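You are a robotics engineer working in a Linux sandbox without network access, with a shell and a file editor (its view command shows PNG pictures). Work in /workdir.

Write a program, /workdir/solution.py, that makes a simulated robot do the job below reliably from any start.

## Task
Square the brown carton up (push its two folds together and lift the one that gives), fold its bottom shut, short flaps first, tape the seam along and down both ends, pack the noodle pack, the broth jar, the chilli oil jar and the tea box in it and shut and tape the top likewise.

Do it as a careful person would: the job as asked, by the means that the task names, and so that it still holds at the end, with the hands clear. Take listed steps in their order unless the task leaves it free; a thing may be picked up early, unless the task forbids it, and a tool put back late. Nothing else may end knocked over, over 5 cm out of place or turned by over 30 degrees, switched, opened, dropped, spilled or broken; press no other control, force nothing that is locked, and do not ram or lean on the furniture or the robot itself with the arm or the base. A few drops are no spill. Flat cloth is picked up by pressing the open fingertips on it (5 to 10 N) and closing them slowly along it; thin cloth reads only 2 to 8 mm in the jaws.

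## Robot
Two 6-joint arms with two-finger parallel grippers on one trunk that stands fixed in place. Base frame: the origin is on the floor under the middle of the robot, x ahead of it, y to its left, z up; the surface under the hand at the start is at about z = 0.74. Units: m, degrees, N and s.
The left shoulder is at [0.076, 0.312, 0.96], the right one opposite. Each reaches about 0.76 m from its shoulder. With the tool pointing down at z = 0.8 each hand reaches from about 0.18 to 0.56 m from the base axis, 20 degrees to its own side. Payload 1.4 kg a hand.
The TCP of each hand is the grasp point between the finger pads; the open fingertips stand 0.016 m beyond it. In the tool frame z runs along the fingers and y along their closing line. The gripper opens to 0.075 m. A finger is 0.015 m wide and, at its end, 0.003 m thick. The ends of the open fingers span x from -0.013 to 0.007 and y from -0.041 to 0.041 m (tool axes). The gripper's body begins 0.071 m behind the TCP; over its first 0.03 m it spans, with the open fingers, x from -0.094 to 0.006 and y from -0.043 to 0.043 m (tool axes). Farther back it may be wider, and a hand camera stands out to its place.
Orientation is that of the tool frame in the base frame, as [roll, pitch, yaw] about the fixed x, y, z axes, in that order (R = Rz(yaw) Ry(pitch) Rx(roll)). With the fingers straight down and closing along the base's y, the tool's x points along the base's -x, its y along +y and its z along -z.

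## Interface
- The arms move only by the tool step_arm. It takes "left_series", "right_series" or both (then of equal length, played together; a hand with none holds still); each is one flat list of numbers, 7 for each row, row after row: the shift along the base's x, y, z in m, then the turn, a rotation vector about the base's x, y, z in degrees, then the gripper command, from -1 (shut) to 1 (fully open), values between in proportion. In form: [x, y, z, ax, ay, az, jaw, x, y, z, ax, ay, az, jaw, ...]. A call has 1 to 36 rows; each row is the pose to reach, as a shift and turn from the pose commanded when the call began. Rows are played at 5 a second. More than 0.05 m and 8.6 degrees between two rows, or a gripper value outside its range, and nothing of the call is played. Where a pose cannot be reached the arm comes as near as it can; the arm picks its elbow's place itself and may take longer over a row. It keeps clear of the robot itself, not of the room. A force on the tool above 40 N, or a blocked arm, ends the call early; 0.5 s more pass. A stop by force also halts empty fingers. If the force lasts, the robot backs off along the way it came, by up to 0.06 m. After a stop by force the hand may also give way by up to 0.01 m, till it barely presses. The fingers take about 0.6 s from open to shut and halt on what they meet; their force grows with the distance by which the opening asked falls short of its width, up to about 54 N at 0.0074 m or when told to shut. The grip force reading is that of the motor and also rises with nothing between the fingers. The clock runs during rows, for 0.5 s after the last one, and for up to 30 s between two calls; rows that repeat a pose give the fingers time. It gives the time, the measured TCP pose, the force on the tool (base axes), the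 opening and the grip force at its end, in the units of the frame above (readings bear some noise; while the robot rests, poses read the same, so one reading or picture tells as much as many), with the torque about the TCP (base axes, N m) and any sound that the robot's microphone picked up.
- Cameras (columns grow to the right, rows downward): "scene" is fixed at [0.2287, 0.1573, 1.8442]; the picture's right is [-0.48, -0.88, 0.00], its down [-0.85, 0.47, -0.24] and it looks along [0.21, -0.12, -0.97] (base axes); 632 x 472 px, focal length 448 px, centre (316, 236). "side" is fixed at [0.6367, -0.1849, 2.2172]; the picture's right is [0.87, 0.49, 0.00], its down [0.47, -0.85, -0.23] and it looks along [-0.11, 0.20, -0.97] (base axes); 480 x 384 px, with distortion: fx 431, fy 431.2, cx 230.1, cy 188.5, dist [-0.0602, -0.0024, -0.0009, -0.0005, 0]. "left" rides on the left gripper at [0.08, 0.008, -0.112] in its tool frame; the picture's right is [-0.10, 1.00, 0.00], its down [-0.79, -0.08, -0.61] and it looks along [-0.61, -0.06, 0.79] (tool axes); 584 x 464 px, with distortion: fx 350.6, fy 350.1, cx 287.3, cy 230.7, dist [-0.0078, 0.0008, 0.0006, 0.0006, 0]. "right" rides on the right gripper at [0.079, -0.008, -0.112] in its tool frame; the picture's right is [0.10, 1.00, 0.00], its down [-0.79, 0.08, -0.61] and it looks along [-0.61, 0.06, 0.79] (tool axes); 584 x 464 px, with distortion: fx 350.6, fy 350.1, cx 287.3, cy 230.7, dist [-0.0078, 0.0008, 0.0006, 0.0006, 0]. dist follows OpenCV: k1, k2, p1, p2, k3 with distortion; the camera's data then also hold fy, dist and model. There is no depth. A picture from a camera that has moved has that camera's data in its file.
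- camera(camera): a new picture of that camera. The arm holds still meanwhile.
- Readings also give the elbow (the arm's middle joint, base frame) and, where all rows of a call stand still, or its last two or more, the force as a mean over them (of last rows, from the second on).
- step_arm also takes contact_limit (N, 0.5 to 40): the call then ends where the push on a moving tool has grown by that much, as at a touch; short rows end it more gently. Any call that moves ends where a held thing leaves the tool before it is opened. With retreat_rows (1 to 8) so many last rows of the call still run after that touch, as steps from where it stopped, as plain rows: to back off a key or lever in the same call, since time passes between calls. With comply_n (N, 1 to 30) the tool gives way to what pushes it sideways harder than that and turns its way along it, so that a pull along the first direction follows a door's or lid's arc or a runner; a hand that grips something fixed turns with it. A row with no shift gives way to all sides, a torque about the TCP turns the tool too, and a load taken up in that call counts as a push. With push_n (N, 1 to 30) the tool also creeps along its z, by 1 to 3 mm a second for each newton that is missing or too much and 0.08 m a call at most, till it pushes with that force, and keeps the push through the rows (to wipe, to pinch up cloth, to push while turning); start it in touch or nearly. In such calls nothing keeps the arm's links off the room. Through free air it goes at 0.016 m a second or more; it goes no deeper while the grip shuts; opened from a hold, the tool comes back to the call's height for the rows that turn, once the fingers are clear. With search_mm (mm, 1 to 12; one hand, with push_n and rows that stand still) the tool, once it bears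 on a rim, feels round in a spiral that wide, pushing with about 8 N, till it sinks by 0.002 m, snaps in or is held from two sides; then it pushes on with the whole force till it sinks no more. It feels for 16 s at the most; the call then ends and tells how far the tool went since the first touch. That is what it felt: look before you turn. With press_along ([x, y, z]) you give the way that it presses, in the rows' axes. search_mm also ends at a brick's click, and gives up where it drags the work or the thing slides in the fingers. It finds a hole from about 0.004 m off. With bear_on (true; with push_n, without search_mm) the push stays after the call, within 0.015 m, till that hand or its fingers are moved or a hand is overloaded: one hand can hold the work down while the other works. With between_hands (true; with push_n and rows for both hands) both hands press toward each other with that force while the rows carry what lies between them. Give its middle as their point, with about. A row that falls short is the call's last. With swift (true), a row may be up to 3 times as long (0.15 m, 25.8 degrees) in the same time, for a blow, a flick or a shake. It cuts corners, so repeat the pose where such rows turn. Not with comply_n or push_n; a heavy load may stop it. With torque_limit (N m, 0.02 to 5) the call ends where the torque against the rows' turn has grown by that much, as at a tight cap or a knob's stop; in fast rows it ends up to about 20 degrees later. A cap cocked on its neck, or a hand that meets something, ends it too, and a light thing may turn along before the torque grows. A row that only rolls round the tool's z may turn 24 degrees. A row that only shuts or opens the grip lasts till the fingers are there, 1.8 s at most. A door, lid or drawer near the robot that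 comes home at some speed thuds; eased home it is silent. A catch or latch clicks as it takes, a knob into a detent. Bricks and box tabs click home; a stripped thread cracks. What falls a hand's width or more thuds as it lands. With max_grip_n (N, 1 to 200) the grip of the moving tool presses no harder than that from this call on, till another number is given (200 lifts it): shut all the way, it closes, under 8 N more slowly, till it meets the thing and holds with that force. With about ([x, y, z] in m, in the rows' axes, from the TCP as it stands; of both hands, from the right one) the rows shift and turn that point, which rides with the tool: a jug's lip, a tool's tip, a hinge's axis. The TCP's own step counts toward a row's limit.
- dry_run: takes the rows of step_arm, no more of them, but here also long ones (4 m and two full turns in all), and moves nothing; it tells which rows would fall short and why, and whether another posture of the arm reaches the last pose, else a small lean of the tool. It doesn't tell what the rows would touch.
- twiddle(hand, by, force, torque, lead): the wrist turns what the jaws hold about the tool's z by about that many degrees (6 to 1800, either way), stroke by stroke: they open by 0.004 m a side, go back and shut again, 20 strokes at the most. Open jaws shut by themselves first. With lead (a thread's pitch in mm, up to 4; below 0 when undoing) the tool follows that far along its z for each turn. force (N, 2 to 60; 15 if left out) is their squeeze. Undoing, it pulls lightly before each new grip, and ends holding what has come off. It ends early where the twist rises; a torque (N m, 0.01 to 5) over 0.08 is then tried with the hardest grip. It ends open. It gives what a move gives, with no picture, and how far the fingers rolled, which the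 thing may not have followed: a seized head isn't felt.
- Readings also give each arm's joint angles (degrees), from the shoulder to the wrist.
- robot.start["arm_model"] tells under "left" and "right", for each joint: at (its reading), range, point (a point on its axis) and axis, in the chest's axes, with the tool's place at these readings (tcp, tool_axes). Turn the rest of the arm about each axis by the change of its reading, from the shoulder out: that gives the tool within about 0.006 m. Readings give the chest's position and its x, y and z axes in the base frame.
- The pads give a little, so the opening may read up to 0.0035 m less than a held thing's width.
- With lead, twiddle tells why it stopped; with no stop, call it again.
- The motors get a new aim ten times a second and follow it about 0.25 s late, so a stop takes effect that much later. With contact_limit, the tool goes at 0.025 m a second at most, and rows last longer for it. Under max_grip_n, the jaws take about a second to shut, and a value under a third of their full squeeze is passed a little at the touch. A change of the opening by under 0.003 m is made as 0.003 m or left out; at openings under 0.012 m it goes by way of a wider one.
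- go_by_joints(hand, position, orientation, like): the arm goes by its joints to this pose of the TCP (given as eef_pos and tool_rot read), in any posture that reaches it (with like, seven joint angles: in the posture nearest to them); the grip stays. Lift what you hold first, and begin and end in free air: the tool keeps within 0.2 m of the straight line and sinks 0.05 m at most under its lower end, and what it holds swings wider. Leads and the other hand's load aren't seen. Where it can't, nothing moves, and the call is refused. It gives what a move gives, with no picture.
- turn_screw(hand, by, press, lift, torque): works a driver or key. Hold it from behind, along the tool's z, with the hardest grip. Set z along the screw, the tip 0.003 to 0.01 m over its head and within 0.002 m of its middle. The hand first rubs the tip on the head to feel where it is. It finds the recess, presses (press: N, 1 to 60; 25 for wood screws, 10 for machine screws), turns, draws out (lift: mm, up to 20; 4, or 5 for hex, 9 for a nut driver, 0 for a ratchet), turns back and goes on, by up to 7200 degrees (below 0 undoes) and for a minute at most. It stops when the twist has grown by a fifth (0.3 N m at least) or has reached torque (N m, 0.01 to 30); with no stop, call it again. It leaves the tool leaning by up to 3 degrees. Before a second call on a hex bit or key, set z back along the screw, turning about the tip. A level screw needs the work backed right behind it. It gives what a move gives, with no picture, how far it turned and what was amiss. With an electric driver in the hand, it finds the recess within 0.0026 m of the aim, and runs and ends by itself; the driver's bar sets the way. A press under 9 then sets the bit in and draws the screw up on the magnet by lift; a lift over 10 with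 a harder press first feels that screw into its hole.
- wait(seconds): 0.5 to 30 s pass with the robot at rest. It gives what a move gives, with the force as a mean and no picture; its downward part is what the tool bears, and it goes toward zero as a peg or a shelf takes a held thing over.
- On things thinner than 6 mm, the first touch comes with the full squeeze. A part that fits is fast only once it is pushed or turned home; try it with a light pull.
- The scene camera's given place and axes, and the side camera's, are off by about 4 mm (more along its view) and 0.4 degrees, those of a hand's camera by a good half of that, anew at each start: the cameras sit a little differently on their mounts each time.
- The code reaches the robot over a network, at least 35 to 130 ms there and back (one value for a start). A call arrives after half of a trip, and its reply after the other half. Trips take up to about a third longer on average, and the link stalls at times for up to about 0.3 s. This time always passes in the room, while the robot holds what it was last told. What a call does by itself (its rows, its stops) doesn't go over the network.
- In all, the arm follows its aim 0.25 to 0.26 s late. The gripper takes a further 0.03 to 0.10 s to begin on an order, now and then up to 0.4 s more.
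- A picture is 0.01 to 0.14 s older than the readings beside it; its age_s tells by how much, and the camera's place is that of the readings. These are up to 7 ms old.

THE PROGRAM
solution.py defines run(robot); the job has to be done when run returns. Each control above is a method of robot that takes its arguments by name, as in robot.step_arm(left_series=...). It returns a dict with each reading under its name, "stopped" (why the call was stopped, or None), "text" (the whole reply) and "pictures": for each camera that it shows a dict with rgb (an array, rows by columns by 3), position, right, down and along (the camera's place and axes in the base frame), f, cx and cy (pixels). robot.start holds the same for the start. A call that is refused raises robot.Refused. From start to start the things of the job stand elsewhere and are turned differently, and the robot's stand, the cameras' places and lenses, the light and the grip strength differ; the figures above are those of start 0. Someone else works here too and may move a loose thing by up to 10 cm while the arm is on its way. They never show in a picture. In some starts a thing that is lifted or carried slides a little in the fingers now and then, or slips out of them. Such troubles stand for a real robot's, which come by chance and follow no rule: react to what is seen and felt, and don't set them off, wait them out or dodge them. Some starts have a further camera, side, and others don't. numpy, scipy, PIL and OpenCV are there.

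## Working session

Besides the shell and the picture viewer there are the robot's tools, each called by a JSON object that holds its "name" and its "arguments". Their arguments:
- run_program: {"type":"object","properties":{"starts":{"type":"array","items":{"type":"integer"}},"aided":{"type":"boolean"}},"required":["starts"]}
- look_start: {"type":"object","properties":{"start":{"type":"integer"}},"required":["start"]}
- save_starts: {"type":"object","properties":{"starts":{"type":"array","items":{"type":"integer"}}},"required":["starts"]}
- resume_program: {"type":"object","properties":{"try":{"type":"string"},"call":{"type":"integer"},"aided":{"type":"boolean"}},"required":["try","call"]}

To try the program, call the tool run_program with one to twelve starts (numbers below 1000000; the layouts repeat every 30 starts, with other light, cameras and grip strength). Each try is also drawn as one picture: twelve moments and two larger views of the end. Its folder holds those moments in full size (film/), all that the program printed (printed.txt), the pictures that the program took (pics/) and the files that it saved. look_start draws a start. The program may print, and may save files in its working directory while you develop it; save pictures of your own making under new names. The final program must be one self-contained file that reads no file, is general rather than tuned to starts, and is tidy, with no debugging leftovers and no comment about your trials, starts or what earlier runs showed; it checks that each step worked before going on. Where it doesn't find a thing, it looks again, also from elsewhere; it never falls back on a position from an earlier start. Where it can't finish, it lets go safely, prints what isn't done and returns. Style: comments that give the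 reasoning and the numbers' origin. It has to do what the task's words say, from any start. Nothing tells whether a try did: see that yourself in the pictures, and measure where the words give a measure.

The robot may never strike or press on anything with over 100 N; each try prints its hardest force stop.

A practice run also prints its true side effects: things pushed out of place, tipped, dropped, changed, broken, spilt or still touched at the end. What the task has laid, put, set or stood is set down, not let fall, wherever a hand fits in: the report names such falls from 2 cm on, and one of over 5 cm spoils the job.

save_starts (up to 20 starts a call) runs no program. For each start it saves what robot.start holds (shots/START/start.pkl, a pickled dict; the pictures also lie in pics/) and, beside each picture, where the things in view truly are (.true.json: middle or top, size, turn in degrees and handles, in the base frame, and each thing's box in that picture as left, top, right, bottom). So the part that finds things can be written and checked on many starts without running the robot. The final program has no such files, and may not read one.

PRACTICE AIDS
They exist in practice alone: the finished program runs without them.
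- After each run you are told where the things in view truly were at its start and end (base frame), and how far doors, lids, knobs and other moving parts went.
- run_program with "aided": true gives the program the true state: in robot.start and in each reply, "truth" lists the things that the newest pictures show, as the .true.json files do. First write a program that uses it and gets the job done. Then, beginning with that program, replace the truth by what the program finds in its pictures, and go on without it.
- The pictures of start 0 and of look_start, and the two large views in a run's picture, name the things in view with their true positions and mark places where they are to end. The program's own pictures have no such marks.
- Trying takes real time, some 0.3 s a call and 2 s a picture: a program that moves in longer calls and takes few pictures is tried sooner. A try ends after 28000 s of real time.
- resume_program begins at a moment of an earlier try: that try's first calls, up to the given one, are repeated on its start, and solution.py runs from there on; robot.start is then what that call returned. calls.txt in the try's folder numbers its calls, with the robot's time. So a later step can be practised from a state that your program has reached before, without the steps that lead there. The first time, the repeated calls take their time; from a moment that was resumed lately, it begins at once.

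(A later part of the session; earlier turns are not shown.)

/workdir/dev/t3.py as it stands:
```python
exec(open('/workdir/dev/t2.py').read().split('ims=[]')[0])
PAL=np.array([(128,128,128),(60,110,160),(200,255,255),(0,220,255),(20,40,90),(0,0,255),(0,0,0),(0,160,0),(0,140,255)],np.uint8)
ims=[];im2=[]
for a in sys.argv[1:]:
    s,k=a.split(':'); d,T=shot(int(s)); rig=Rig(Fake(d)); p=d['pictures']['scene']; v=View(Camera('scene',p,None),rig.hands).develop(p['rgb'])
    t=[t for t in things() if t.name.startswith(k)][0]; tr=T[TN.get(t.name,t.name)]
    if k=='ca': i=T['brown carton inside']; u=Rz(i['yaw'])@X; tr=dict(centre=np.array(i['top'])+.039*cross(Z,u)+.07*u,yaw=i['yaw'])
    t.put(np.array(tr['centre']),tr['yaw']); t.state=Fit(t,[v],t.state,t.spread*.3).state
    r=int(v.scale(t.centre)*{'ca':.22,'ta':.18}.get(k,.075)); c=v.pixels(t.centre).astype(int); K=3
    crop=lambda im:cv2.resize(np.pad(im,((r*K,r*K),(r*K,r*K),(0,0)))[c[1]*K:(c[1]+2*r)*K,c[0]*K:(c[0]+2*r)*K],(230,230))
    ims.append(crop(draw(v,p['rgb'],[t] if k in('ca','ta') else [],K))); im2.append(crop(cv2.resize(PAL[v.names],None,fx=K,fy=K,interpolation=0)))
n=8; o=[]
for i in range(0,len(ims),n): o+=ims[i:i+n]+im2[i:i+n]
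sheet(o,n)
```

```bash
cd /workdir && cat src/g_handle.py src/h_carton.py src/dev.py exp/s1.py dev/lib.py dev/t6.py
```

```text
# ---------------------------------------------------------------- picking and placing

# The gun in its own axes: the roller, its centre of weight, and the handle just behind the roll.
ROLLER, GUN_WEIGHT, HANDLE = vec(0.141, -0.05, 0), vec(0.012, -0.005, 0.005), vec(-0.05, -0.0174, 0.004)


def compose(a, b):
    return a[0] + a[1] @ b[0], a[1] @ b[1]


def inverse(a):
    return -a[1].T @ a[0], a[1].T


class Grasp:
    """A pose of the TCP in a thing's axes, with the width between the jaws there."""

    def __init__(self, p, R, width, spare=0.03):
        self.pose, self.width, self.open = (p, R), width, min(0.075, width + spare)


def grasps(thing):
    """The ways to take a thing by two of its sides, the steepest first."""
    if thing.name == 'tape gun':
        return [Grasp(HANDLE - back * X, tool(Ry(-tilt) @ -Z, side * X), 0.022) for back in (0, 0.025)
                for tilt in (10, 15, 25, 35, 42) for side in (-1, 1)]
    found = []
    for tilt in sorted(range(-165, 181, 15), key=abs) + [22, -22, 38, -38, 52, -52]:
        fingers = Ry(-tilt) @ -Z
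        # The TCP goes 18 mm in from where the fingers' line enters the thing.
        depth = (thing.size / 2 / np.maximum(abs(fingers), 1e-6)).min() - 0.018
        found += [Grasp(-depth * fingers, tool(fingers, side * cross(fingers, Y)), thing.size[1]) for side in (1, -1)]
    return found


def alike(thing, pose):
    """The poses in which a thing looks the same as in a given one."""
    return [(pose[0], pose[1] @ Rz(a)) for a in np.arange(0, 360, thing.period or 10)]


def ease(room, pose, grasp, touching=False):
    """Degrees of slack with which a hand takes a thing at a pose, comes and goes; 0 if it cannot."""
    p, R = compose(pose, grasp.pose)
    if R[2, 2] > -0.4 or abs(R[2, 1]) > 0.3:
        return 0
    joints = []
    for there in (p, p - 0.05 * R[:, 2], p + 0.03 * Z):
        joints.append(room.hand.solve(there, R))
        if slack(joints[-1]) < (4 if there is p else -4):
            return 0
    if not touching and any((room.gaps(q, grasp.open) < (0.008, 0.03, 0.005)).any() for q in joints[:2]):
        return 0
    return slack(joints[0])


def places(scene, thing, side, avoid=()):
    """Free upright poses on one side of the table, within the bounds that the stand leaves."""
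    solids = [Solid(p) for p in scene.parts(thing)]
    for x, y in itertools.product(np.arange(0.28, 0.68, 0.02), side * np.arange(0.2, 0.5, 0.02)):
        for yaw in np.arange(0, thing.period or 1, 10):
            pose = vec(x, y, TABLE + thing.size[2] / 2), Rz(yaw)
            points = placed([thing.dots], *pose)[0]
            low, high = points.min(0), points.max(0)
            if (low[0] > 0.245 and high[0] < 0.69 and low[1] > scene.sides[0] + 0.01 and high[1] < scene.sides[1] - 0.01
                    and all(s.gap(points, 0) > 0.003 for s in avoid)
                    and all(s.gap(points, 0) > 0.03 for s in solids if (s.low < high + 0.03).all() and (s.high > low - 0.03).all())):
                yield pose


def beyond(thing):
    """The leaflet is at least this far, if a hand keeps to the robot's side of a thing."""
    return max(0.66, np.vstack(thing.parts())[:, 0].max() + 0.03)


def plan_move(scene, hand, thing, goals):
    """For the first of some (pose, grasps) that can be done: the pose taken, the grasp, the goal."""
    room = scene.room(hand, thing, back=beyond(thing))
    starts = {}
    for goal, options in goals:
        for grasp in options:
            if grasp not in starts:
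                starts[grasp] = max(((ease(room, pose, grasp), pose) for pose in alike(thing, thing.pose())),
                                    key=lambda e: e[0])
            if starts[grasp][0]:
                merit, end = max(((ease(room, pose, grasp), pose) for pose in alike(thing, goal)), key=lambda e: e[0])
                if merit:
                    return starts[grasp][1], grasp, end
    return None


def plan_regrip(scene, hand, thing, wanted, near):
    """A move to a place, as near as may be to a point, where the thing can be taken in a wanted grasp."""
    room, every = scene.room(hand, thing), grasps(thing)
    spots = sorted(places(scene, thing, hand.sign), key=lambda pose: norm(pose[0][:2] - near[:2]))
    return plan_move(scene, hand, thing, ((spot, every) for spot in spots
                                          if any(ease(room, pose, g) > 12 for g in wanted for pose in alike(thing, spot))))


def pick(scene, hand, thing, pose, grasp):
    """Take a thing and lift it; False if it has to be planned anew, because it was not there."""
    hand.point = TCP
    p, R = compose(pose, grasp.pose)
    scene.reach({hand: (p - 0.05 * R[:, 2], R)}, jaw=opening(0.075 if thing.size[1] < 0.06 else grasp.open),
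                back=beyond(thing))
    # A last look from close by tells where it is against the fingers, and whether it was moved.
    before, yaw = thing.centre, thing.yaw
    fit = scene.follow(thing, [scene.shoot(scene.cameras[hand.side], thing)], thing.spread)
    if fit.good:
        thing.state = fit.state
    else:
        scene.locate(thing)
    turned = wrap(thing.yaw - yaw, thing.period) if thing.period else 0
    if norm(thing.centre - before) > 0.015 or abs(turned) > 10:
        return False
    pose = thing.centre, Rz(turned) @ pose[1]
    p, R = compose(pose, grasp.pose)
    hand.go(To(p - 0.04 * R[:, 2], R, jaw=opening(grasp.open)), To(p, speed=0.08))
    scene.rig.settle(hand)
    # The gun needs the hardest grip against its overhang; packets and jars need little.
    hand.go(To(jaw=-1, time=1.0), rest=0.4, max_grip_n=200 if thing is scene.gun else 12)
    if not grasp.width - 0.012 < hand.width < grasp.width + 0.005:
        hand.go(To(jaw=opening(grasp.open), time=0.8), To(p - 0.05 * R[:, 2]))
        return False
    # Shutting centres the thing between the jaws.
    centre, axes = compose(inverse(hand.tcp), pose)
    nominal = inverse(grasp.pose)
    thing.grip = vec(centre[0], nominal[0][1], centre[2]), nominal[1]
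    hand.held = thing
    hand.load = thing.weight, compose(thing.grip, (GUN_WEIGHT if thing is scene.gun else TCP, np.eye(3)))[0]
    hand.go(To(p + 0.03 * Z, speed=0.06))
    if not hand.holds:
        raise Slipped
    return True


def forget_load(hand):
    if hand.held:
        hand.held.grip = None
    hand.held, hand.load = None, (0.0, TCP)


def release(scene, hand, pose, width):
    """Set down what the hand holds, just below it, and open the jaws to a width."""
    thing, (p, R) = hand.held, compose(pose, inverse(hand.held.grip))
    hand.go(To(p + 0.006 * Z, R, speed=0.06), To(p, push=-1.5 * Z, speed=0.03), rest=0.4)
    if not hand.holds:
        raise Slipped
    thing.rest = np.eye(3)
    thing.put(pose[0], heading(pose[1][:, 0]))
    forget_load(hand)
    hand.go(To(hand.at, push=0 * Z, time=0.4), To(jaw=opening(width), time=0.6), rest=0.4)


def put_down(scene, hand, pose, grasp, back=0.66):
    hand.point = TCP
    p, R = compose(pose, inverse(hand.held.grip))
    scene.reach({hand: (p + 0.03 * Z, R)}, back=back)
    release(scene, hand, pose, grasp.open)
    hand.go(To(p - 0.05 * R[:, 2] + 0.01 * Z, speed=0.1))


def retrying(scene, hand, thing, step):
    """Repeat a step with a thing until it says that it is done; find the thing anew after a mishap."""
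    for _ in range(8):
        try:
            if step():
                return
        except (Slipped, Lost):
            forget_load(hand)
            hand.point = TCP
            hand.go(To(hand.aim + 0.03 * Z, push=0 * Z, jaw=1))
            scene.rest(hand)
            scene.find([thing], [scene.shoot(c) for c in scene.fixed + [scene.cameras[hand.side]]], [hand])
    raise Stuck(f'the {thing.name} cannot be handled')


def carry_out(scene, hand, thing, plan):
    start, grasp, end = plan
    if not pick(scene, hand, thing, start, grasp):
        return False
    put_down(scene, hand, end, grasp, back=max(0.66, placed([thing.dots], *end)[0][:, 0].max() + 0.03))
    return True


def take(scene, hand, thing, wanted, near):
    """Get a thing into the hand in a wanted grasp, setting it down near a point first if need be."""
    room = scene.room(hand, thing, back=beyond(thing))
    merit, pose, grasp = max(((ease(room, pose, g), pose, g) for g in wanted for pose in alike(thing, thing.pose())),
                             key=lambda e: e[0])
    if merit:
        return pick(scene, hand, thing, pose, grasp)
    plan = plan_regrip(scene, hand, thing, wanted, near)
    if not plan:
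        raise Stuck(f'the {thing.name} is out of reach')
    carry_out(scene, hand, thing, plan)
    return False


def hand_for(scene, thing):
    """The packets stand on the left, the jars and the gun on the right."""
    return scene.left if thing.period in (90, 180) else scene.right


def work_area(scene):
    """Where carton and hands will go: squared and turned over, swung round, taped, and pulled in."""
    carton, heights = scene.carton, (0.6, 0.9)
    area = [block((0.18, 0.56), (-0.365, 0.365), heights), drum(*FLAT_AT[:2], heights, 0.47),
            drum(0.6, -0.125, heights, 0.2), drum(*TAPE_AT[:2], heights, 0.34)]
    if carton.state[SHEAR] < 20:
        corners = np.vstack(carton.parts()) - carton.centre
        area.append(np.vstack([level(c, z) + 1.1 * corners for c in (carton.centre, FLAT_AT) for z in heights]))
    return [Solid(part) for part in area]


def plan_aside(scene, thing, area):
    hand = hand_for(scene, thing)
    every = grasps(thing)
    # Best is a place near the robot, from which it can later be taken from straight above.
    near = vec(0.42 if thing is scene.gun else 0.3, 0.45 * hand.sign)
    spots = sorted(places(scene, thing, hand.sign, area), key=lambda pose: norm(pose[0][:2] - near))
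    return plan_move(scene, hand, thing, ((spot, every) for spot in spots))


def clear_away(scene):
    """Move the things that stand where the carton will be worked on to the sides."""
    area = work_area(scene)

    def in_the_way(thing):
        return any(s.gap(placed([thing.dots], *thing.pose())[0], 0) < -0.008 for s in area)
    for _ in range(12):
        things = sorted(filter(in_the_way, scene.goods), key=lambda t: t.centre[0])
        things = [scene.gun] * in_the_way(scene.gun) + things
        if not things:
            return
        thing = next((t for t in things if plan_aside(scene, t, area)), None)
        if not thing:
            raise Stuck(f'there is no room for the {things[0].name}')

        def step():
            plan = plan_aside(scene, thing, area)
            return not plan or carry_out(scene, hand_for(scene, thing), thing, plan)
        retrying(scene, hand_for(scene, thing), thing, step)
    raise Stuck('the table cannot be cleared')


FLAT_AT = vec(0.42, 0, TABLE)
TAPE_AT, TAPE_YAW = vec(0.48, -0.04, TABLE), 146

# ---- development only
import pickle, sys, os, time, io
np.set_printoptions(precision=3, suppress=True, linewidth=200)
QUIET=['out of reach']
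class Spy:
    """Logs every call; counts calls so that checkpoints can be resumed."""
    def __init__(s, robot, n0=0):
        s._r = robot; s.start = robot.start; s.Refused = robot.Refused; s.n = n0; s.log = []; s.truth = robot.start.get('truth', []); s.clock = 0; s.rd=robot.start; s.known={}
    def __getattr__(s, name):
        f = getattr(s._r, name)
        def call(**k):
            r = f(**k); s.n += 1; s.truth = r.get('truth', []); s.clock = r.get('clock', s.clock)
            if r['stopped']: print(f'  ({s.n}) STOP', r['stopped'][:150])
            for line in r['text'].split('\n'):
                if any(w in line for w in QUIET): print(f'  ({s.n})', line.replace('approached as far as the arm can','')[:170])
            e = {a: b for a, b in r.items() if a not in ('pictures',)}
            if name == 'camera':
                p = r['pictures'][k['camera']]
                cv2.imwrite(f"c{s.n:04d}_{k['camera']}.jpg", p['rgb'][:, :, ::-1], [1, 97, cv2.IMWRITE_JPEG_SAMPLING_FACTOR, 0x111111])
                e['cam'] = {a: b for a, b in p.items() if a != 'rgb'}; e['scene']=freeze(SCENE[0])
            s.known.update({t['name']:t for t in s.truth})
            s.log.append((s.n, name, k, e))
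            return r
        return call
    def dump(s):
        pickle.dump(s.log, open('log.pkl', 'wb'))
SCENE=[None]
def freeze(sc):
    T=[sc.carton,sc.gun]+sc.goods
    return pickle.dumps(dict(hands={h.side:{k:(v if k!='held' else v and v.name) for k,v in h.__dict__.items() if k!='rig'} for h in sc.hands},
        cams={n:{k:v for k,v in c.__dict__.items() if k!='hand'} for n,c in sc.cameras.items()},
        things={t.name:{k:v for k,v in t.__dict__.items() if k not in('shape','colours','dots','size','weight','period','spread')} for t in T}, known=[t.name for t in sc.known],
        reading={k:v for k,v in sc.rig.reading.items() if k not in('pictures','truth','text','arm_model')}, extra={k:v for k,v in sc.__dict__.items() if k in getattr(sc,'KEEP',())}))
def thaw(spy,b):
    d=pickle.loads(b); spy.start={**d['reading'],**spy.start,'pictures':{}}; sc=Scene(spy); T={t.name:t for t in [sc.carton,sc.gun]+sc.goods}
    for h in sc.hands: h.__dict__.update(d['hands'][h.side]); h.held=T.get(h.held)
    for n,c in d['cams'].items():
        k=Camera.__new__(Camera); k.__dict__.update(c); k.hand=getattr(sc.rig,n,None); sc.cameras[n]=k
        if k.hand: k.error=k.hand.error
    sc.fixed=[c for c in sc.cameras.values() if not c.hand]
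    for n,t in d['things'].items(): T[n].__dict__.update(t)
    sc.known=[T[n] for n in d['known']]; sc.__dict__.update(d['extra']); return sc
def checkpoint(name, extra=None):
    sc=SCENE[0]; pickle.dump((sc.rig.robot.n, freeze(sc), extra), open(f'ck_{name}.pkl', 'wb'))
    print(f'== {name} call {sc.rig.robot.n} t={sc.rig.robot.clock:.0f} cpu={time.process_time():.0f}')
def begin(robot):
    ck=None
    if 'RESUME' in globals():
        key=lambda r:np.r_[r['left_eef_pos'],r['right_eef_pos']]; C=[pickle.loads(bytes.fromhex(x)) for x in RESUME]
        ck=min(C,key=lambda c:norm(key(pickle.loads(c[1])['reading'])-key(robot.start))) if 'left_eef_pos' in robot.start else C[0]
    spy = Spy(robot, ck[0] if ck else 0)
    SCENE[0]=thaw(spy,ck[1]) if ck else Scene(spy)
    return SCENE[0], (ck[2] if ck else None)
def truth(cam=None):
    r=SCENE[0].rig.robot
    if cam: r.camera(camera=cam)
    return {t['name'].replace('brown carton ', ''): t for t in r.truth}
def show(tag, *hands):
    sc=SCENE[0]; o = f'({sc.rig.robot.n}) {tag}'
    for h in hands or sc.hands:
        o += f" |{h.side[0]} {np.round(h.at, 3)} e{np.round((h.at - h.aim) * 1000).astype(int)} F{np.round(h.force, 1)}"
        if h.width > 0.001 and h.jaw < opening(h.width) - 0.03: o += f' w{h.width}'
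    print(o)
def flaps():
    t=truth(); return ' '.join(f"{''.join(w[0] for w in k.split())}={v['now']:.0f}" for k,v in sorted(t.items()) if 'now' in v and abs(v['now'])>2.5)
def errors(*things):
    sc=SCENE[0]; K=sc.rig.robot.known; o=''
    for t in things or sc.known:
        tr=K.get({'tape gun':'red tape gun','carton':'brown carton inside'}.get(t.name,t.name))
        if not tr: o+=f' {t.name[:3]} ?'; continue
        c=np.array(tr.get('centre',tr.get('top')))
        if t is sc.carton and t.posture=='lying': u=Rz(tr['yaw'])@X; c=c+.039*cross(Z,u)+.07*cosd(t.state[SHEAR])*u
        o+=f" {t.name[:3]} {np.round(t.state[:2]-1000*c[:2]).astype(int)}"+(f"{wrap(t.yaw-tr['yaw'],t.period):.0f}" if t.period else '')
    return o
SLACK=[]
_j=Hand.joints
def _joints(self,p,R):
    SLACK.append((round(slack(self.solve(p-R@self.point,R))),self.side[0],self.rig.robot.n)); return _j(self,p,R)
Hand.joints=_joints
def slacks(lim=3):
    o={}
    for s,h,n in SLACK:
        if s<lim: o[(n,h)]=min(s,o.get((n,h),99))
    if o: print('slack',' '.join(f'{n}{h}:{s}' for (n,h),s in o.items()))
def run(robot):
    sc, extra = begin(robot)
    try: main(sc, extra)
    except Exception as e:
        import traceback; print(f'({sc.rig.robot.n})',''.join(traceback.format_exception(e)[-4:])[-600:])
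    finally: sc.rig.robot.dump(); slacks()
_c=calibrate
def calibrate(c,v):
    s=_c(c,v); print('shares',np.round(s,1)); return s
def main(sc, extra):
    sc.survey(); print(errors())
    for h in sc.hands: print(np.round(h.error,1))
    checkpoint('seen')
import glob,pickle,json,sys,time
for _f in sorted(glob.glob('/workdir/src/[a-z]_*.py')): exec(compile(open(_f).read(),_f,'exec'))
np.set_printoptions(precision=3, suppress=True, linewidth=200)
class Fake:
    def __init__(s,start): s.start=start
def shot(s):
    d=pickle.load(open(f'/workdir/shots/{s}/start.pkl','rb')); T={}
    for f in glob.glob(f'/workdir/shots/{s}/pics/*.true.json'):
        for t in json.load(open(f))['things']: T[t['name']]=t
    return d,T
def draw(v,rgb,things=(),k=1,reach=.004):
    im=cv2.resize((255*(rgb[:,:,::-1]/255.)**.7).astype(np.uint8),None,fx=k,fy=k,interpolation=cv2.INTER_CUBIC); h=cv2.resize(v.hidden,None,fx=k,fy=k,interpolation=0)>0; im[h]=im[h]*.7+(70,0,0)
    for t in things:
        for p in v.outline(t)[1]: cv2.circle(im,tuple(np.round((p+.5)*k-.5).astype(int).tolist()),1,(0,255,0),-1)
        for p in v.match(t,t.state,reach)[1]: im[int((p[1]+.5)*k),int((p[0]+.5)*k)]=(0,0,255)
    return im
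def sheet(ims,c,name='m'):
    H=max(i.shape[0] for i in ims);W=max(i.shape[1] for i in ims)
    ims=[np.pad(i,((0,H-i.shape[0]),(0,W-i.shape[1]),(0,0))) for i in ims]
    while len(ims)%c: ims.append(ims[0]*0)
    cv2.imwrite(f'/workdir/dev/img/{name}.png',np.vstack([np.hstack(ims[i:i+c]) for i in range(0,len(ims),c)]))
_d=open('/workdir/src/dev.py').read(); exec(_d[_d.index('def freeze'):_d.index('def checkpoint')])
def logof(run): return pickle.load(open(glob.glob(f'/workdir/runs/{run}')[0]+'/log.pkl','rb'))
def ckof(run,name):
    n,b,x=pickle.load(open(f'/workdir/runs/{run}/ck_{name}.pkl','rb')); return thaw(Fake({}),b)
def replay(run,n,cal=None):
    """scene as it was when picture n was taken, the view, the rgb and the truth"""
    e=[e for k,name,a,e in logof(run) if k==n][0]; f=glob.glob(f'/workdir/runs/{run}/c{n:04d}_*.jpg')[0]; name=f.split('_')[-1][:-4]
    sc=thaw(Fake({}),e['scene']); rgb=cv2.imread(f)[:,:,::-1]
    if cal:
        for k,c in sc.cameras.items(): c.error[:]=cal.cameras[k].error; c.white=cal.cameras[k].white
    c=sc.cameras[name]; v=View(c,sc.hands,c.joints(e['cam']) if c.hand else None).develop(rgb)
    return sc,v,rgb,{t['name']:t for t in e.get('truth',[])}
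def pics(run): return [k for k,name,a,e in logof(run) if name=='camera']
def crop(v,im,t,r,K,size=230):
    r=int(v.scale(t.centre)*r); c=v.pixels(t.centre).astype(int)
    return cv2.resize(np.pad(im,((r*K,r*K),(r*K,r*K),(0,0)))[c[1]*K:(c[1]+2*r)*K,c[0]*K:(c[0]+2*r)*K],(size,size),interpolation=cv2.INTER_AREA)
exec(open('/workdir/dev/lib.py').read())
# offline planning over the layouts
def setup(s):
    d,T=shot(s); sc=Scene(Fake(d)); V=[View(c,sc.hands).develop(d['pictures'][c.name]['rgb']) for c in sc.cameras.values()]
    i=T['brown carton inside']; u=Rz(i['yaw'])@X; sc.note(sc.carton,np.r_[1000*(np.array(i['top'])+.039*cross(Z,u)+.07*u)[:2],i['yaw'],sc.carton.state[3:]])
    for t in [sc.gun]+sc.goods:
        tr=T.get(t.name,T.get('red tape gun') if t is sc.gun else None)
        if tr: sc.note(t,np.r_[1000*np.array(tr['centre'][:2]),tr['yaw']])
        else:
            f=sc.discover(t,V)
            if f: sc.note(t,f.state)
            else: print('no',t.name)
    for h in sc.hands: h.q=resting(h)
    return sc
if __name__=='__main__':
  for s in map(int,sys.argv[1:]):
    t0=time.time(); sc=setup(s); area=work_area(sc); o=f'{s:2d} sides {np.round(sc.sides,2)} gun {np.round(sc.gun.state)}'
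    way=lambda t:any(a.gap(placed([t.dots],*t.pose())[0],0)<-.008 for a in area)
    for _ in range(6):
        things=[t for t in [sc.gun]+sorted(sc.goods,key=lambda t:t.centre[0]) if t in sc.known and way(t)]
        if not things: break
        for t in things:
            p=plan_aside(sc,t,area)
            if p: break
        else: o+=' STUCK '+str([(t.name,np.round(t.state)) for t in things]); break
        tilt=np.degrees(np.arccos(-p[1].pose[1][2,2])); t.put(p[2][0],heading(p[2][1][:,0])); o+=f' |{t.name[:2]} t{tilt:.0f} {t.state[0]:.0f},{t.state[1]:.0f}'+(f',{t.yaw:.0f}' if t is sc.gun else '')
    for t in sc.goods:
        if t in sc.known and not plan_move(sc,hand_for(sc,t),t,[((vec(.36,.27*hand_for(sc,t).sign,TABLE+t.size[2]/2),Rz(a)),grasps(t)) for a in (0,45,90,135)]): o+=f' NOPICK {t.name} {np.round(t.state)}'
    print(o,f'{time.time()-t0:.0f}s',flush=True)
```

View /workdir/start0/pics/000_scene.png

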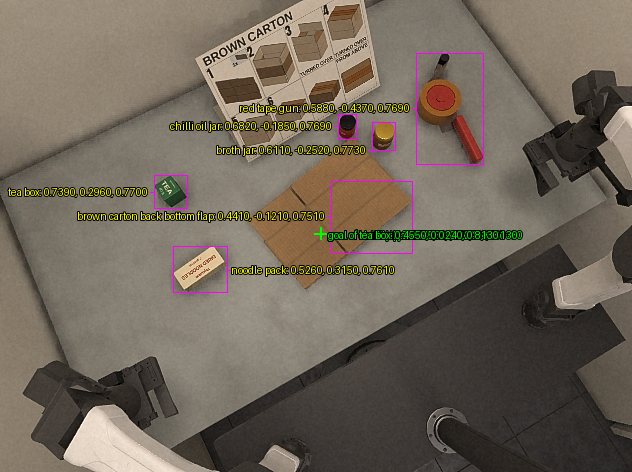

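```bash
cd /workdir && cat old/x1.py old/x2.py old/x3.py old/x4.py old/r2.py old/r4.py
```

```text
def main(rig, extra):
    L,R=rig.left,rig.right
    c=vec(0.494,0.032,0); u=Rz(-79)@X; mid=c+0.07*u
    T=Ry(-20)@DOWN
    rig.go({L:[To(mid-.12*u+.79*Z,T,jaw=-1)],R:[To(mid+.12*u+.79*Z,T,jaw=-1)]}); show(rig,'over')
    rig.go({L:[To(mid-.12*u+.752*Z,push=-7*Z,speed=.06)],R:[To(mid+.12*u+.752*Z,push=-7*Z,speed=.06)]}); show(rig,'press')
    mid=vec(.42,0,.752); u=-Y
    rig.go({L:[To(mid-.12*u,push=-7*Z-3*X,speed=.05)],R:[To(mid+.12*u,push=-7*Z-3*X,speed=.05)]}); show(rig,'drag')
    rig.go({h:[To(h.at,push=0*Z),To(h.at+.05*Z)] for h in (L,R)}); show(rig,'up')
    t=truth(rig); print(angles(t))
    i=t['inside']; u=Rz(i['yaw'])@X; v=np.cross(Z,u); c=np.array(i['top'])*[1,1,0]+0.039*v
    RL=tool(0.6*u+0.2*v-0.77*Z,-v); RR=tool(-0.6*u+0.2*v-0.77*Z,-v)
    f1=c-0.11*u; f2=c+0.25*u
    rig.go({L:[To(f1-.02*u+.78*Z,RL)],R:[To(f2+.02*u+.78*Z,RR)]}); rig.settle(L,R); show(rig,'out')
    rig.go({L:[To(f1-.02*u+.74*Z,push=-3*Z,speed=.05)],R:[To(f2+.02*u+.74*Z,push=-3*Z,speed=.05)]}); show(rig,'down')
    zl,zr=L.at[2],R.at[2]
    rig.go({L:[To(f1+zl*Z,push=-2*Z+6*u,speed=.03)],R:[To(f2+zr*Z,push=-1*Z-6*u,speed=.03)]}); show(rig,'push')
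    checkpoint(rig,'push',(c,u,v,zl,zr))
    for a in (15,30,50,70,90):
        R.go(To(c+(0.11+0.14*cosd(a))*u+(zr+.13*sind(a))*Z,push=-(6-a/30)*u+1*Z,speed=.05)); show(rig,f'a{a}')
        print(angles(truth(rig)))
    checkpoint(rig,'up',(c,u,v,zl,zr))
    rig.picture('right'); rig.picture('left')
    rig.go({h:[To(h.at,push=0*Z),To(h.at+.01*Z+s*.07*u,speed=.03)] for h,s in ((L,-1),(R,1))}); show(rig,'rel')
    print(angles(truth(rig))); rig.robot.wait(seconds=10); print(angles(truth(rig)))
def wall(rig):
    t=truth(rig,None)
    for k,v in t.items():
        if 'wall' in k: return round(180-v['now'],1) if 'back' in k else v['now']
def frame(rig):
    i=truth(rig,None)['inside']; u=Rz(i['yaw'])@X; v=np.cross(Z,u); return np.array(i['top'])*[1,1,0]+0.039*v,u,v
def main(rig, extra):
    L,R=rig.left,rig.right
    truth(rig)
    for name,tilt,cam,dl,dr,lift in (('side50',50,0,0,.004,.012),('side50',50,0,0,.007,.012),('side50',50,0,0,0,.012),('side28',28,0,0,.003,.012),('flat0',0,1,0,0,.012),('flat20',20,1,0,.002,.012)):
        rig.go({h:[To(h.at,push=0*Z),To(h.at+s*.015*Y),To((h.at+s*.015*Y)*[1,1,0]+.79*Z)] for h,s in ((L,1),(R,-1))})
        c,u,v=frame(rig); f1=c-0.11*u; f2=c+0.25*u
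        RL=tool(sind(tilt)*u+0.1*v-cosd(tilt)*Z,u if cam else -v); RR=tool(-sind(tilt)*u+0.1*v-cosd(tilt)*Z,-u if cam else -v)
        rig.go({L:[To(f1-.025*u+.77*Z,RL)],R:[To(f2+.025*u+.77*Z,RR)]}); rig.settle(L,R)
        rig.go({L:[To(f1-.025*u+.738*Z,push=-2*Z,speed=.04)],R:[To(f2+.025*u+.738*Z,push=-2*Z,speed=.04)]})
        zl,zr=L.at[2]+dl,R.at[2]+dr
        rig.go({L:[To(f1-.02*u+zl*Z,push=0*Z)],R:[To(f2+.02*u+zr*Z,push=0*Z)]}); rig.settle(L,R,within=.001)
        rig.go({L:[To(f1+zl*Z,push=4*u-Z,speed=.03)],R:[To(f2+zr*Z,push=-4*u,speed=.03)]},rest=.6)
        o=[np.round([L.at[2]-zl+dl,R.at[2]-zr+dr],4)]
        pl,pr=L.at,R.at
        if cam==0 and dr==.004: rig.picture('left'); rig.picture('right'); truth(rig)
        for F in (12,22,31):
            rig.go({L:[To(pl,push=F*u-Z,speed=.03)],R:[To(pr+lift*Z,push=-F*u,speed=.03)]},rest=2); o.append(wall(rig))
            if o[-1]>5: break
        show(rig,f'{name} {o}')
        if o[-1]>5: break
    checkpoint(rig,'give',(c,u,v,zl,zr))
def main(rig, extra):
    L,R=rig.left,rig.right
    c,u,v,zl,zr=extra
    truth(rig)
    pl=L.at
    for a in (20,40,60,80,95):
        rig.go({R:[To(c+(0.11+0.14*cosd(a))*u+(zr+.135*sind(a))*Z,push=-(6 if a<30 else 3)*u,speed=.05)],L:[To(pl,push=(6 if a<30 else 3)*u-2*Z)]}); show(rig,f'a{a}')
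        print(angles(truth(rig,None)))
    checkpoint(rig,'up',(c,u,v,zl,zr))
    rig.picture('right'); rig.picture('left'); truth(rig)
    rig.go({h:[To(h.at,push=0*Z),To(h.at+.01*Z+s*.07*u,speed=.03)] for h,s in ((L,-1),(R,1))}); show(rig,'rel')
    print(angles(truth(rig))); rig.robot.wait(seconds=20); print(angles(truth(rig,None)))
    checkpoint(rig,'rel',(c,u,v,zl,zr))
def main(rig, extra):
    L,R=rig.left,rig.right
    c,u,v,zl,zr=extra
    truth(rig)
    arc=lambda a,r=.135:c+(0.11+r*cosd(a))*u+(zr+r*sind(a))*Z
    def back(a0):
        R.go(*[To(arc(a),push=0*Z,speed=.06) for a in np.arange(a0-10,35,-10)],rest=1); print('  back ->',wall(rig))
    def forth(a1):
        R.go(*[To(arc(a),push=-1*u,speed=.06) for a in np.arange(45,a1+1,10)],rest=.4); show(rig,f'forth {a1} {wall(rig)}',R)
    back(95); forth(95); rig.robot.wait(seconds=30); back(95)
    forth(115); back(115)
    forth(125); back(125)
    forth(135); back(135)
    print(angles(truth(rig)))
    checkpoint(rig,'rel',(c,u,v,zl,zr))
def pinch(pitch,eta=35):
    f=Ry(-pitch)@-Z
    return tool(cosd(eta)*f+sind(eta)*Y,-Y)
def main(rig, extra):
    L,R=rig.left,rig.right
    t=T_(rig,'scene'); hg=np.array(t['back bottom flap']['pivot'])
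    p=hg+vec(-.05,-.02,.015); R.point=TCP
    L.go(To(vec(.3,.35,.95),Ry(-20)@DOWN,by_joints=True,jaw=-1))
    Rp=pinch(65)
    R.go(To(vec(.33,-.25,.97),Ry(-20)@DOWN,by_joints=True,jaw=1),To(p-.06*Rp[:,2],Rp,by_joints=True)); rig.settle(R); R.go(To(p,speed=.05)); rig.settle(R); show(rig,'at',R)
    R.go(To(jaw=-1),rest=1.2,max_grip_n=20); show(rig,'pinched',R); st(rig,'','scene')
    for pitch,x,z in ((45,.39,.96),(20,.41,.985),(0,.43,.975),(-3,.43,.95)):
        R.go(To(vec(x,-.07,z),pinch(pitch),speed=.08)); show(rig,f'p{pitch}',R); st(rig)
    R.go(To(vec(.43,-.07,.945),pinch(-3),push=-2*Z,speed=.03),rest=.6); show(rig,'down',R); st(rig,'','scene')
    checkpoint(rig,'stood')
def folder(h,yaw=0,lam=25):
    s=SIDE[h.side]; return Rz(yaw)@tool(-cosd(lam)*Z-s*sind(lam)*Y,s*Y)
def main(rig, extra):
    L,R=rig.left,rig.right; H=(L,R)
    T_(rig,'scene'); L.point=TIP
    L.go(To(vec(.315,.2,.95),folder(L),by_joints=True),To(vec(.315,.19,.885)),To(vec(.315,.088,.885),speed=.05),To(vec(.315,.16,.885),speed=.05)); st(rig,'sq')
    R.go(To(push=0*Z),To(jaw=opening(.04),time=.8),To(R.aim-.06*R.R[:,2],speed=.06)); st(rig,'free','scene'); R.point=TIP
    t=KNOWN; pl,pr=np.array(t['left bottom flap']['pivot']),np.array(t['right bottom flap']['pivot']); C=(pl+pr)/2; a=unit((pl-pr)*[1,1,0]); yaw=heading(a)-90; print(C,yaw)
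    arc=lambda h,th,r=.047:C+SIDE[h.side]*a*(.112-r*sind(th)+.005*cosd(th))+Z*(r*cosd(th)+.005*sind(th))
    nrm=lambda h,th:-SIDE[h.side]*a*cosd(th)-Z*sind(th)
    rig.go({h:[To(arc(h,0)+SIDE[h.side]*a*.04+.04*Z,folder(h,yaw),jaw=opening(.04)),To(arc(h,0)+SIDE[h.side]*a*.015)] for h in H}); rig.settle(*H)
    checkpoint(rig,'ready',(C,a,yaw))
    for th in (0,30,60,90,112,135):
        rig.go({h:[To(arc(h,th),push=1.5*nrm(h,th),speed=.04)] for h in H},rest=.4); show(rig,f'th{th}'); st(rig)
    rig.picture('left'); rig.picture('scene')
    rig.go({h:[To(arc(h,th),push=0*Z,speed=.05) for th in (112,90,60)]+[To(arc(h,60)+.08*Z+SIDE[h.side]*a*.1)] for h in H},rest=1); st(rig,'rel','scene')
    checkpoint(rig,'short',(C,a,yaw))
```

```bash
cd /workdir && cat old/r9.py old/r10.py old/tl.py old/t3.py old/t11.py old/f1.py old/f5.py
```

```text
def lean(out,lam,cam=None,extra=0*Z):
    return tool(-Z-np.tan(np.radians(lam))*out-extra,out if cam is None else cam)
def fold(rig,C,n,half,ori,until,F,hold):
    L,R=H=rig.left,rig.right; sg=lambda h:SIDE[h.side]
    arc=lambda h,th,r=.056:C+sg(h)*n*(half-r*sind(th)+.005*cosd(th))+Z*(r*cosd(th)+.005*sind(th))
    nrm=lambda h,th:-sg(h)*n*cosd(th)-Z*sind(th)
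    now=0
    for i in range(14):
        th=min(now+18,until)
        rig.go({h:[To(arc(h,th),ori(h,th),push=F*nrm(h,th),speed=.04)] for h in H},rest=.2)
        a,b=half-(L.at-R.at)@n/2,(L.at[2]+R.at[2])/2-C[2]; r=np.hypot(a,b)
        now=np.degrees(np.arctan2(a,b)+np.arctan(.005/r))
        if half<.1: show(rig,f'th{th:.0f} F{F:.1f} now{now:.0f} r{r:.3f} {ang(rig)}')
        F=np.clip(np.mean([h.force@nrm(h,now) for h in H])+.5,1,12)
        if now>until-5 or r<.035: break
    rig.robot.wait(seconds=hold); print(ang(rig))
    rig.go({h:[To(arc(h,t),ori(h,t),push=0*Z,speed=.05) for t in np.linspace(th-15,th*.4,4)]+[To(arc(h,th*.4)+.03*Z+sg(h)*n*.09)] for h in H},rest=.6); st(rig,'rel','scene')
def ang(rig):
    t=truth(rig,None); return ' '.join(f"{''.join(w[0] for w in k.split())}={v['now']:.0f}" for k,v in sorted(t.items()) if 'now' in v and ('bottom' in k))
def main(rig, extra):
    L,R=rig.left,rig.right; H=(L,R); C,a,yaw=extra; T_(rig,'scene'); sg=lambda h:SIDE[h.side]
    fold(rig,C,a,.112,lambda h,th:lean(sg(h)*a,50-th/4.5),140,3,10)
    C,a=boxpose(rig); R.point=TCP; C1=vec(.40,.02,C[2])
    grab=lambda c,b:(c-np.cross(b,Z)*.072+.05*Z,lean(-b,0))
    L.go(To(vec(.38,.30,1.0)))
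    p,Rp=grab(C,a); R.go(To(p+.05*Z,Rp,jaw=opening(.05)),To(p,speed=.06),To(jaw=-1,time=1.2),max_grip_n=20)
    st_=[(C+(C1-C)*k,Rz(k*(145-heading(a)))@a) for k in (.33,.66,1)]; b=st_[-1][1]
    R.go(*[To(*grab(c,b),spin=20) for c,b in st_]); rig.settle(R)
    R.go(To(jaw=opening(.04),time=.8),To(R.aim+.045*Z,speed=.06)); R.point=TIP
    st(rig,'','scene'); C,d=boxpose(rig)
    if norm(C-C1)>.04: C,d=C1,b
    n=np.cross(d,Z); print(C,heading(d))
    ori=lambda h,th:lean(n,45-th/9,d,.5*d) if h is L else lean(-n,55-th/4)
    rig.go({h:[To(C+sg(h)*n*.13+.07*Z,ori(h,0),jaw=-1 if h is L else opening(.04)),To(C+sg(h)*n*.115+.056*Z),To(C+sg(h)*n*.09+.056*Z)] for h in H}); rig.settle(*H)
    checkpoint(rig,'long0',(C,d,n))
    fold(rig,C,n,.072,ori,92,4.5,8)
    checkpoint(rig,'long',(C,d,n))
def lean(out,lam,cam=None,extra=0*Z):
    return tool(-Z-np.tan(np.radians(lam))*out-extra,out if cam is None else cam)
def fold(rig,C,n,half,ori,until,F,hold):
    L,R=H=rig.left,rig.right; sg=lambda h:SIDE[h.side]
    arc=lambda h,th,r=.056:C+sg(h)*n*(half-r*sind(th)+.005*cosd(th))+Z*(r*cosd(th)+.005*sind(th))
    nrm=lambda h,th:-sg(h)*n*cosd(th)-Z*sind(th)
    now=0; push={h:F*nrm(h,10) for h in H}
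    for i in range(16):
        th=min(now+14,until)
        rig.go({h:[To(arc(h,th),ori(h,th),push=push[h],speed=.04)] for h in H},rest=.2)
        a,b=half-(L.at-R.at)@n/2,(L.at[2]+R.at[2])/2-C[2]; r=np.hypot(a,b)
        last,now=now,np.degrees(np.arctan2(a,b)+np.arctan(.005/r))
        if half<.1: show(rig,f'th{th:.0f} now{now:.0f} r{r:.3f} {ang(rig)}')
        for h in H:
            f=turn(10*np.cross(nrm(h,0),-Z))@h.force; push[h]=f*min(1,14/norm(f))
        if now>until-5 or r<.035: break
    rig.robot.wait(seconds=hold); print(ang(rig)); rig.picture('scene'); checkpoint(rig,'held')
    rig.go({h:[To(arc(h,t),ori(h,t),push=0*Z,speed=.05) for t in np.linspace(th-15,th*.4,4)]+[To(arc(h,th*.4)+.03*Z+sg(h)*n*.09)] for h in H},rest=.6); st(rig,'rel','scene')
def ang(rig):
    t=truth(rig,None); return ' '.join(f"{''.join(w[0] for w in k.split())}={v['now']:.0f}" for k,v in sorted(t.items()) if 'now' in v and ('bottom' in k))
def main(rig, extra):
    L,R=rig.left,rig.right; H=(L,R); C,d,n=extra; T_(rig,'scene'); sg=lambda h:SIDE[h.side]
    ori=lambda h,th:lean(n,35-th/9,d,.8*d) if h is L else lean(-n,55-th/4)
    rig.go({h:[To(C+sg(h)*n*.11+.056*Z,ori(h,0)),To(C+sg(h)*n*.082+.056*Z)] for h in H}); rig.settle(*H)
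    fold(rig,C,n,.072,ori,92,6,8)
    checkpoint(rig,'long',(C,d,n))
ROLLER=vec(.141,-.05,0); GRIP=vec(-.05,-.0174,.004)
def lean(out,lam,cam=None,extra=0*Z):
    return tool(-Z-np.tan(np.radians(lam))*out-extra,out if cam is None else cam)
def gun_axes(d,phi):
    gx=-Z*cosd(phi)-d*sind(phi); gz=np.cross(Z,d); return np.column_stack([gx,np.cross(gz,gx),gz])
def gun(rig):
    g=T_(rig)['red tape gun']; return np.array(g['centre']),g['yaw'],g['tilt']
def ang(rig):
    t=truth(rig,None); return ' '.join(f"{''.join(w[0] for w in k.split())}={v['now']:.0f}" for k,v in sorted(t.items()) if 'now' in v and ('bottom' in k and 'left' not in k and 'right' not in k))
def box(rig):
    t=truth(rig,None); i=t.get('inside'); b=t.get('brown carton')
    return f"box {i and i['top']} {i and i['yaw']} tilt {b and b['tilt']} {ang(rig)}"
def gunerr(rig,T):
    R=rig.right; p,A=R.tcp; G=A@T.T; c=p-G@GRIP; t=truth(rig,None).get('red tape gun')
    return '' if t is None else f"gun err {np.round((np.array(t['centre'])-c)*1000).astype(int)} yaw {t['yaw']} vs {heading(G[:,0]):.0f} tilt {t['tilt']} vs {np.degrees(np.arccos(G[2,2])):.0f}"
def main(rig, extra):
    L,R=rig.left,rig.right
    KNOWN['red tape gun']=dict(centre=[.588,-.437,.769],yaw=-8,tilt=0); T_(rig,'scene'); C,d=boxpose(rig); n=np.cross(d,Z); c,yaw,_=gun(rig); G=Rz(yaw)
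    T=tool(vec(sind(10),0,-cosd(10)),-X); R.point=TCP
    p=c+G@GRIP
    R.go(To(vec(.3,-.3,.98),Ry(-20)@DOWN,by_joints=True,jaw=1),To(p+.08*Z,G@T)); rig.settle(R); R.go(To(p,speed=.08)); rig.settle(R); R.go(To(jaw=-1),rest=1,max_grip_n=200)
    R.load=(4.3,T.T@(vec(.012,-.005,.005)-GRIP))
    G2=Rz(-95); p2=vec(.40,-.40,p[2])
    R.go(To(p+.05*Z,speed=.08),To(p2+.05*Z,G2@T),To(p2,speed=.05)); R.load=(0,TCP); R.go(To(jaw=1),rest=.8); R.go(To(p2+.1*Z))
    KNOWN['red tape gun']=dict(centre=p2-G2@GRIP,yaw=-95,tilt=-1); T_(rig,'right'); c,yaw,tl=gun(rig); print(c,yaw,tl); G=Rz(yaw)
    T=tool(vec(sind(15),0,-cosd(15)),X); p=c+G@GRIP
    R.go(To(p+.1*Z,G@T,by_joints=True,spin=60)); rig.settle(R); R.go(To(p,speed=.08)); rig.settle(R); R.go(To(jaw=-1),rest=1)
    R.load=(4.3,T.T@(vec(.012,-.005,.005)-GRIP)); R.go(To(p+.15*Z,speed=.08))
    R.point=T.T@(ROLLER-GRIP)
    R.go(To(C-.19*d+.02*Z,gun_axes(d,0)@T,by_joints=True),To(C-.16*d-.05*Z)); rig.settle(R); show(rig,'gun',R); truth(rig); print(gunerr(rig,T))
    checkpoint(rig,'gun',(C,d,T))
    RL=lean(d,40); A=C+.03*d
    L.go(To(A+.075*Z,RL,jaw=opening(.05))); rig.settle(L)
    L.go(To(A+.035*Z,speed=.05),To(A+.004*Z,push=-12*Z,jaw=opening(.03),speed=.04),rest=.6); show(rig,'hold',L); print(box(rig))
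    L.go(To(A+.004*Z,push=-16*Z),rest=.6); show(rig,'hold',L); print(box(rig))
    rig.picture('left'); rig.picture('right'); truth(rig); checkpoint(rig,'hold',(C,d,T))
def main(rig, extra):
    L,R=rig.left,rig.right; C,d,T=extra; n=np.cross(d,Z); ez=.007; C0=C; C=C+.013*n
    P=lambda s,z:C+s*d+z*Z
    def rep(tag='',full=False):
        a=R.at-C; f=R.force; t=rig.reading['text']; print(f"{tag}{a@d*1e3:.0f},{a@n*1e3:.0f},{a[2]*1e3:.0f} F{f@d:.1f},{f[2]:.1f}"+' R'*t.count(' rip')+' SNAP'*('snap' in t),end='\n' if full else '|')
    rip=lambda:' rip' in rig.reading['text']
    R.go(To(P(-.15,-.048))); rig.settle(R); rig.picture('left')
    for F in (1,2,3,4,5):
        R.go(To(P(-.141+.0014*F,-.048),push=F*d,speed=.03),rest=.6); rep('wall ')
        if rip(): break
    F+=.5; s0=(R.at-C)@d
    for z in (-.028,-.008): R.go(To(P(s0,z),push=F*d,speed=.03),rest=0); rep()
    s0=(R.at-C)@d
    while z<.025:
        z+=.005; R.go(To(P(s0,z),speed=.03),rest=0); rep()
        if (R.at-C)@d>s0+.003: break
    p=R.at; p-=n*((p-C)@n)
    R.go(To(p,push=4*d-3*Z,time=.4),rest=.2); rep('n ')
    R.go(To(p,push=0*Z,time=.4),To(p+.009*Z-.002*d,time=.4),To(p+.009*Z+.014*d,time=.6),To(p+.004*Z+.014*d,push=-6*Z+d),rest=.2); rep('land ',1)
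    if R.at[2]<C[2]: return
    s=(R.at-C)@d; z=.0145
    R.go(To(P(s+.012,z),speed=.03),rest=0); rep('t ')
    p=R.aim; R.go(To(p,push=0*Z),To(p+.008*Z,time=.4),To(p+.008*Z+.028*d,speed=.03),To(p+.028*d,push=-7*Z),rest=.2); rep('jump ')
    rig.picture('left')
    B=C0+.05*n; RL=lean(n,40,d,.7*d)
    L.go(To(push=0*Z),To(L.aim+.03*Z,speed=.05),To(B+.03*Z,RL,jaw=-1),To(B+.002*Z,speed=.04),To(push=-18*Z),rest=.2); print(box(rig))
    for s in np.arange(-.03,.1,.03):
        phi=np.interp(s,(-.06,.09),(3,62)); R.go(To(P(s,z+phi*.00013),gun_axes(d,phi)@T,speed=.04),rest=0); rep('t ')
    rep('',1); checkpoint(rig,'top',(C,d,T))
    z0=R.at[2]-C[2]
    while s<.15:
        s+=.006; R.go(To(P(s,z0),push=-5*Z,speed=.03),rest=0); rep('e ')
        if R.at[2]-C[2]<z0-.005: break
    s1=.125; R.go(To(R.at,push=0*Z,time=.4),To(P(s1+.006,z0-.022)),To(P(s1-.008,z0-.022),push=-5*d),rest=.2); rep('under ',1)
    s1=(R.at-C)@d
    for z in (-.045,-.07): R.go(To(P(s1,z0+z),speed=.03),rest=0); rep('d ')
    for phi in (50,44,38,32):
        R.go(To(R=gun_axes(d,phi)@T,spin=20),rest=.2); rep(f'phi{phi} ')
        if 'snap' in rig.reading['text']: break
    R.go(To(push=0*Z),To(R.at+.03*d,speed=.03),To(R.at+.03*d+.1*Z),To(vec(.42,-.3,.97),gun_axes(Rz(-20)@d,50)@T)); rep('off',1)
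    L.go(To(push=0*Z),To(L.aim+.05*Z+.03*d))
    s,p,Rt=lookat('left',vec(.40,.06,1.14),C-.03*d); L.go(To(p+Rt@TIP,Rt,jaw=1,by_joints=True)); rig.picture('left'); rig.picture('scene'); print(box(rig))
    checkpoint(rig,'cut',(C0,d,T))
QUIET[:]=['out of reach']
def clasp(h,rho,tau=55):
    dn=Ry(rho)@-Z
    return tool(-sind(tau)*SIDE[h.side]*Y+cosd(tau)*dn,-dn)
def roll(rig,c0,c1,top,r0,first,F=5):
    H=(rig.left,rig.right); out={h:SIDE[h.side]*Y for h in H}
    rig.go({h:[To(c0+out[h]*.17+.06*Z,clasp(h,r0),jaw=opening(.055),by_joints=True),To(c0+out[h]*.15)] for h in H}); rig.settle(*H)
    rig.go({h:[To(c0+out[h]*.113,speed=.04),To(push=-F*out[h])] for h in H},rest=.6); show(rig,'clasp'); truth(rig); print(box(rig))
    for k,z in ((0,(top+c0[2])/2),(.33,top),(.66,top),(1,c1[2]+.012)):
        c=c0+(c1-c0)*k; c[2]=z
        rig.go({h:[To(c+out[h]*.113,clasp(h,r0+90*k),push=-F*out[h],speed=.08,spin=20)] for h in H},rest=0); print(k,box(rig))
    rig.go({h:[To(c1+out[h]*.113-.008*Z,speed=.03)] for h in H},rest=.4); show(rig,'down'); truth(rig); print(box(rig))
    rig.go({h:[To(push=0*Z),To(c1+out[h]*.15,speed=.04)] for h in H})
def main(rig, extra):
    L,R=H=rig.left,rig.right; C,d,T=extra; n=np.cross(d,Z)
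    G=Rz(-95); p=vec(.31,-.41,.773); R.point=TCP
    R.go(To(p+.12*Z,G@T,by_joints=True),To(p+.02*Z),To(p,speed=.04),rest=.2); show(rig,'park',R); R.load=(0,TCP); R.go(To(jaw=1),rest=.8); R.go(To(p+.1*Z)); R.point=TIP; L.point=TIP
    c=C*[1,1,0]+.865*Z
    def spot(h,a,gap=0):
        d=Rz(a)@X*SIDE[h.side]; return c+d*(.116+gap)+np.cross(d,Z)*.05
    ori=lambda h:tool(-Z+.35*unit((c-mount(h.side))*[1,1,0]),mount(h.side)-c)
    a0=heading(d)
    rig.go({h:[To(spot(h,a0,.03)+.1*Z,ori(h),jaw=-1,by_joints=True),To(spot(h,a0,.03))] for h in H}); rig.settle(*H)
    rig.go({h:[To(spot(h,a),speed=.05) for a in np.linspace(a0,90,6)] for h in H},rest=.4); show(rig,'turned'); truth(rig); print(box(rig))
    rig.go({h:[To(spot(h,90,.05))] for h in H})
    checkpoint(rig,'turned',(c,T))
    roll(rig,c*[1,1,0]+.852*Z,vec(.40,0,.812),.895,-60,1)
    roll(rig,vec(.39,0,.812),vec(.335,0,.80),.85,-55,0)
    rig.go({h:[To(vec(.3,.33*SIDE[h.side],1.0),Ry(-15)@DOWN,by_joints=True)] for h in H})
    truth(rig); print(box(rig)); st(rig); checkpoint(rig,'upright',T)
def clasp(h,rho,tau=74):
    return tool(-sind(tau)*SIDE[h.side]*Y-cosd(tau)*Z,Ry(rho)@-X)
def up(rig):
    t=truth(rig,None); a=[v['axis'] for k,v in t.items() if k in('left wall','right wall')]; b=t.get('brown carton'); i=t.get('inside')
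    return f"up {a and a[0]} wall {b and b['centre']} inside {i and (i['top'],i['yaw'])}"
def main(rig, extra):
    L,R=H=rig.left,rig.right; c,T=extra; out={h:SIDE[h.side]*Y for h in H}; F=7
    p0=vec(.494-.008,-.053,.832)
    rig.go({h:[To(h.aim+.08*Z+.03*out[h])] for h in H})
    rig.go({h:[To(p0+out[h]*.17+.07*Z,clasp(h,-90,72),by_joints=True),To(p0+out[h]*.145,jaw=-1)] for h in H}); rig.settle(*H)
    rig.go({h:[To(p0+out[h]*.113,speed=.04),To(push=-F*out[h])] for h in H},rest=.4); show(rig,'clasp'); truth(rig); print(up(rig))
    for c,r,tau in ((vec(.47,-.04,.885),-80,72),(vec(.44,-.02,.89),-45,74),(vec(.42,0,.89),0,74),(vec(.40,0,.885),45,74),(vec(.37,0,.865),90,72),(vec(.35,0,.808),90,65)):
        rig.go({h:[To(c+out[h]*.113,clasp(h,r,tau),speed=.06,spin=30)] for h in H},rest=0); print(r,up(rig))
    show(rig,'down'); truth(rig)
    rig.go({h:[To(push=0*Z),To(c+out[h]*.15,speed=.04)] for h in H}); print(up(rig))
    rig.go({h:[To(h.aim+.14*Z+.03*SIDE[h.side]*Y),To(vec(.3,.33*SIDE[h.side],1.0),Ry(-15)@DOWN,by_joints=True)] for h in H})
    truth(rig); print(up(rig)); st(rig); checkpoint(rig,'upright',T)
```

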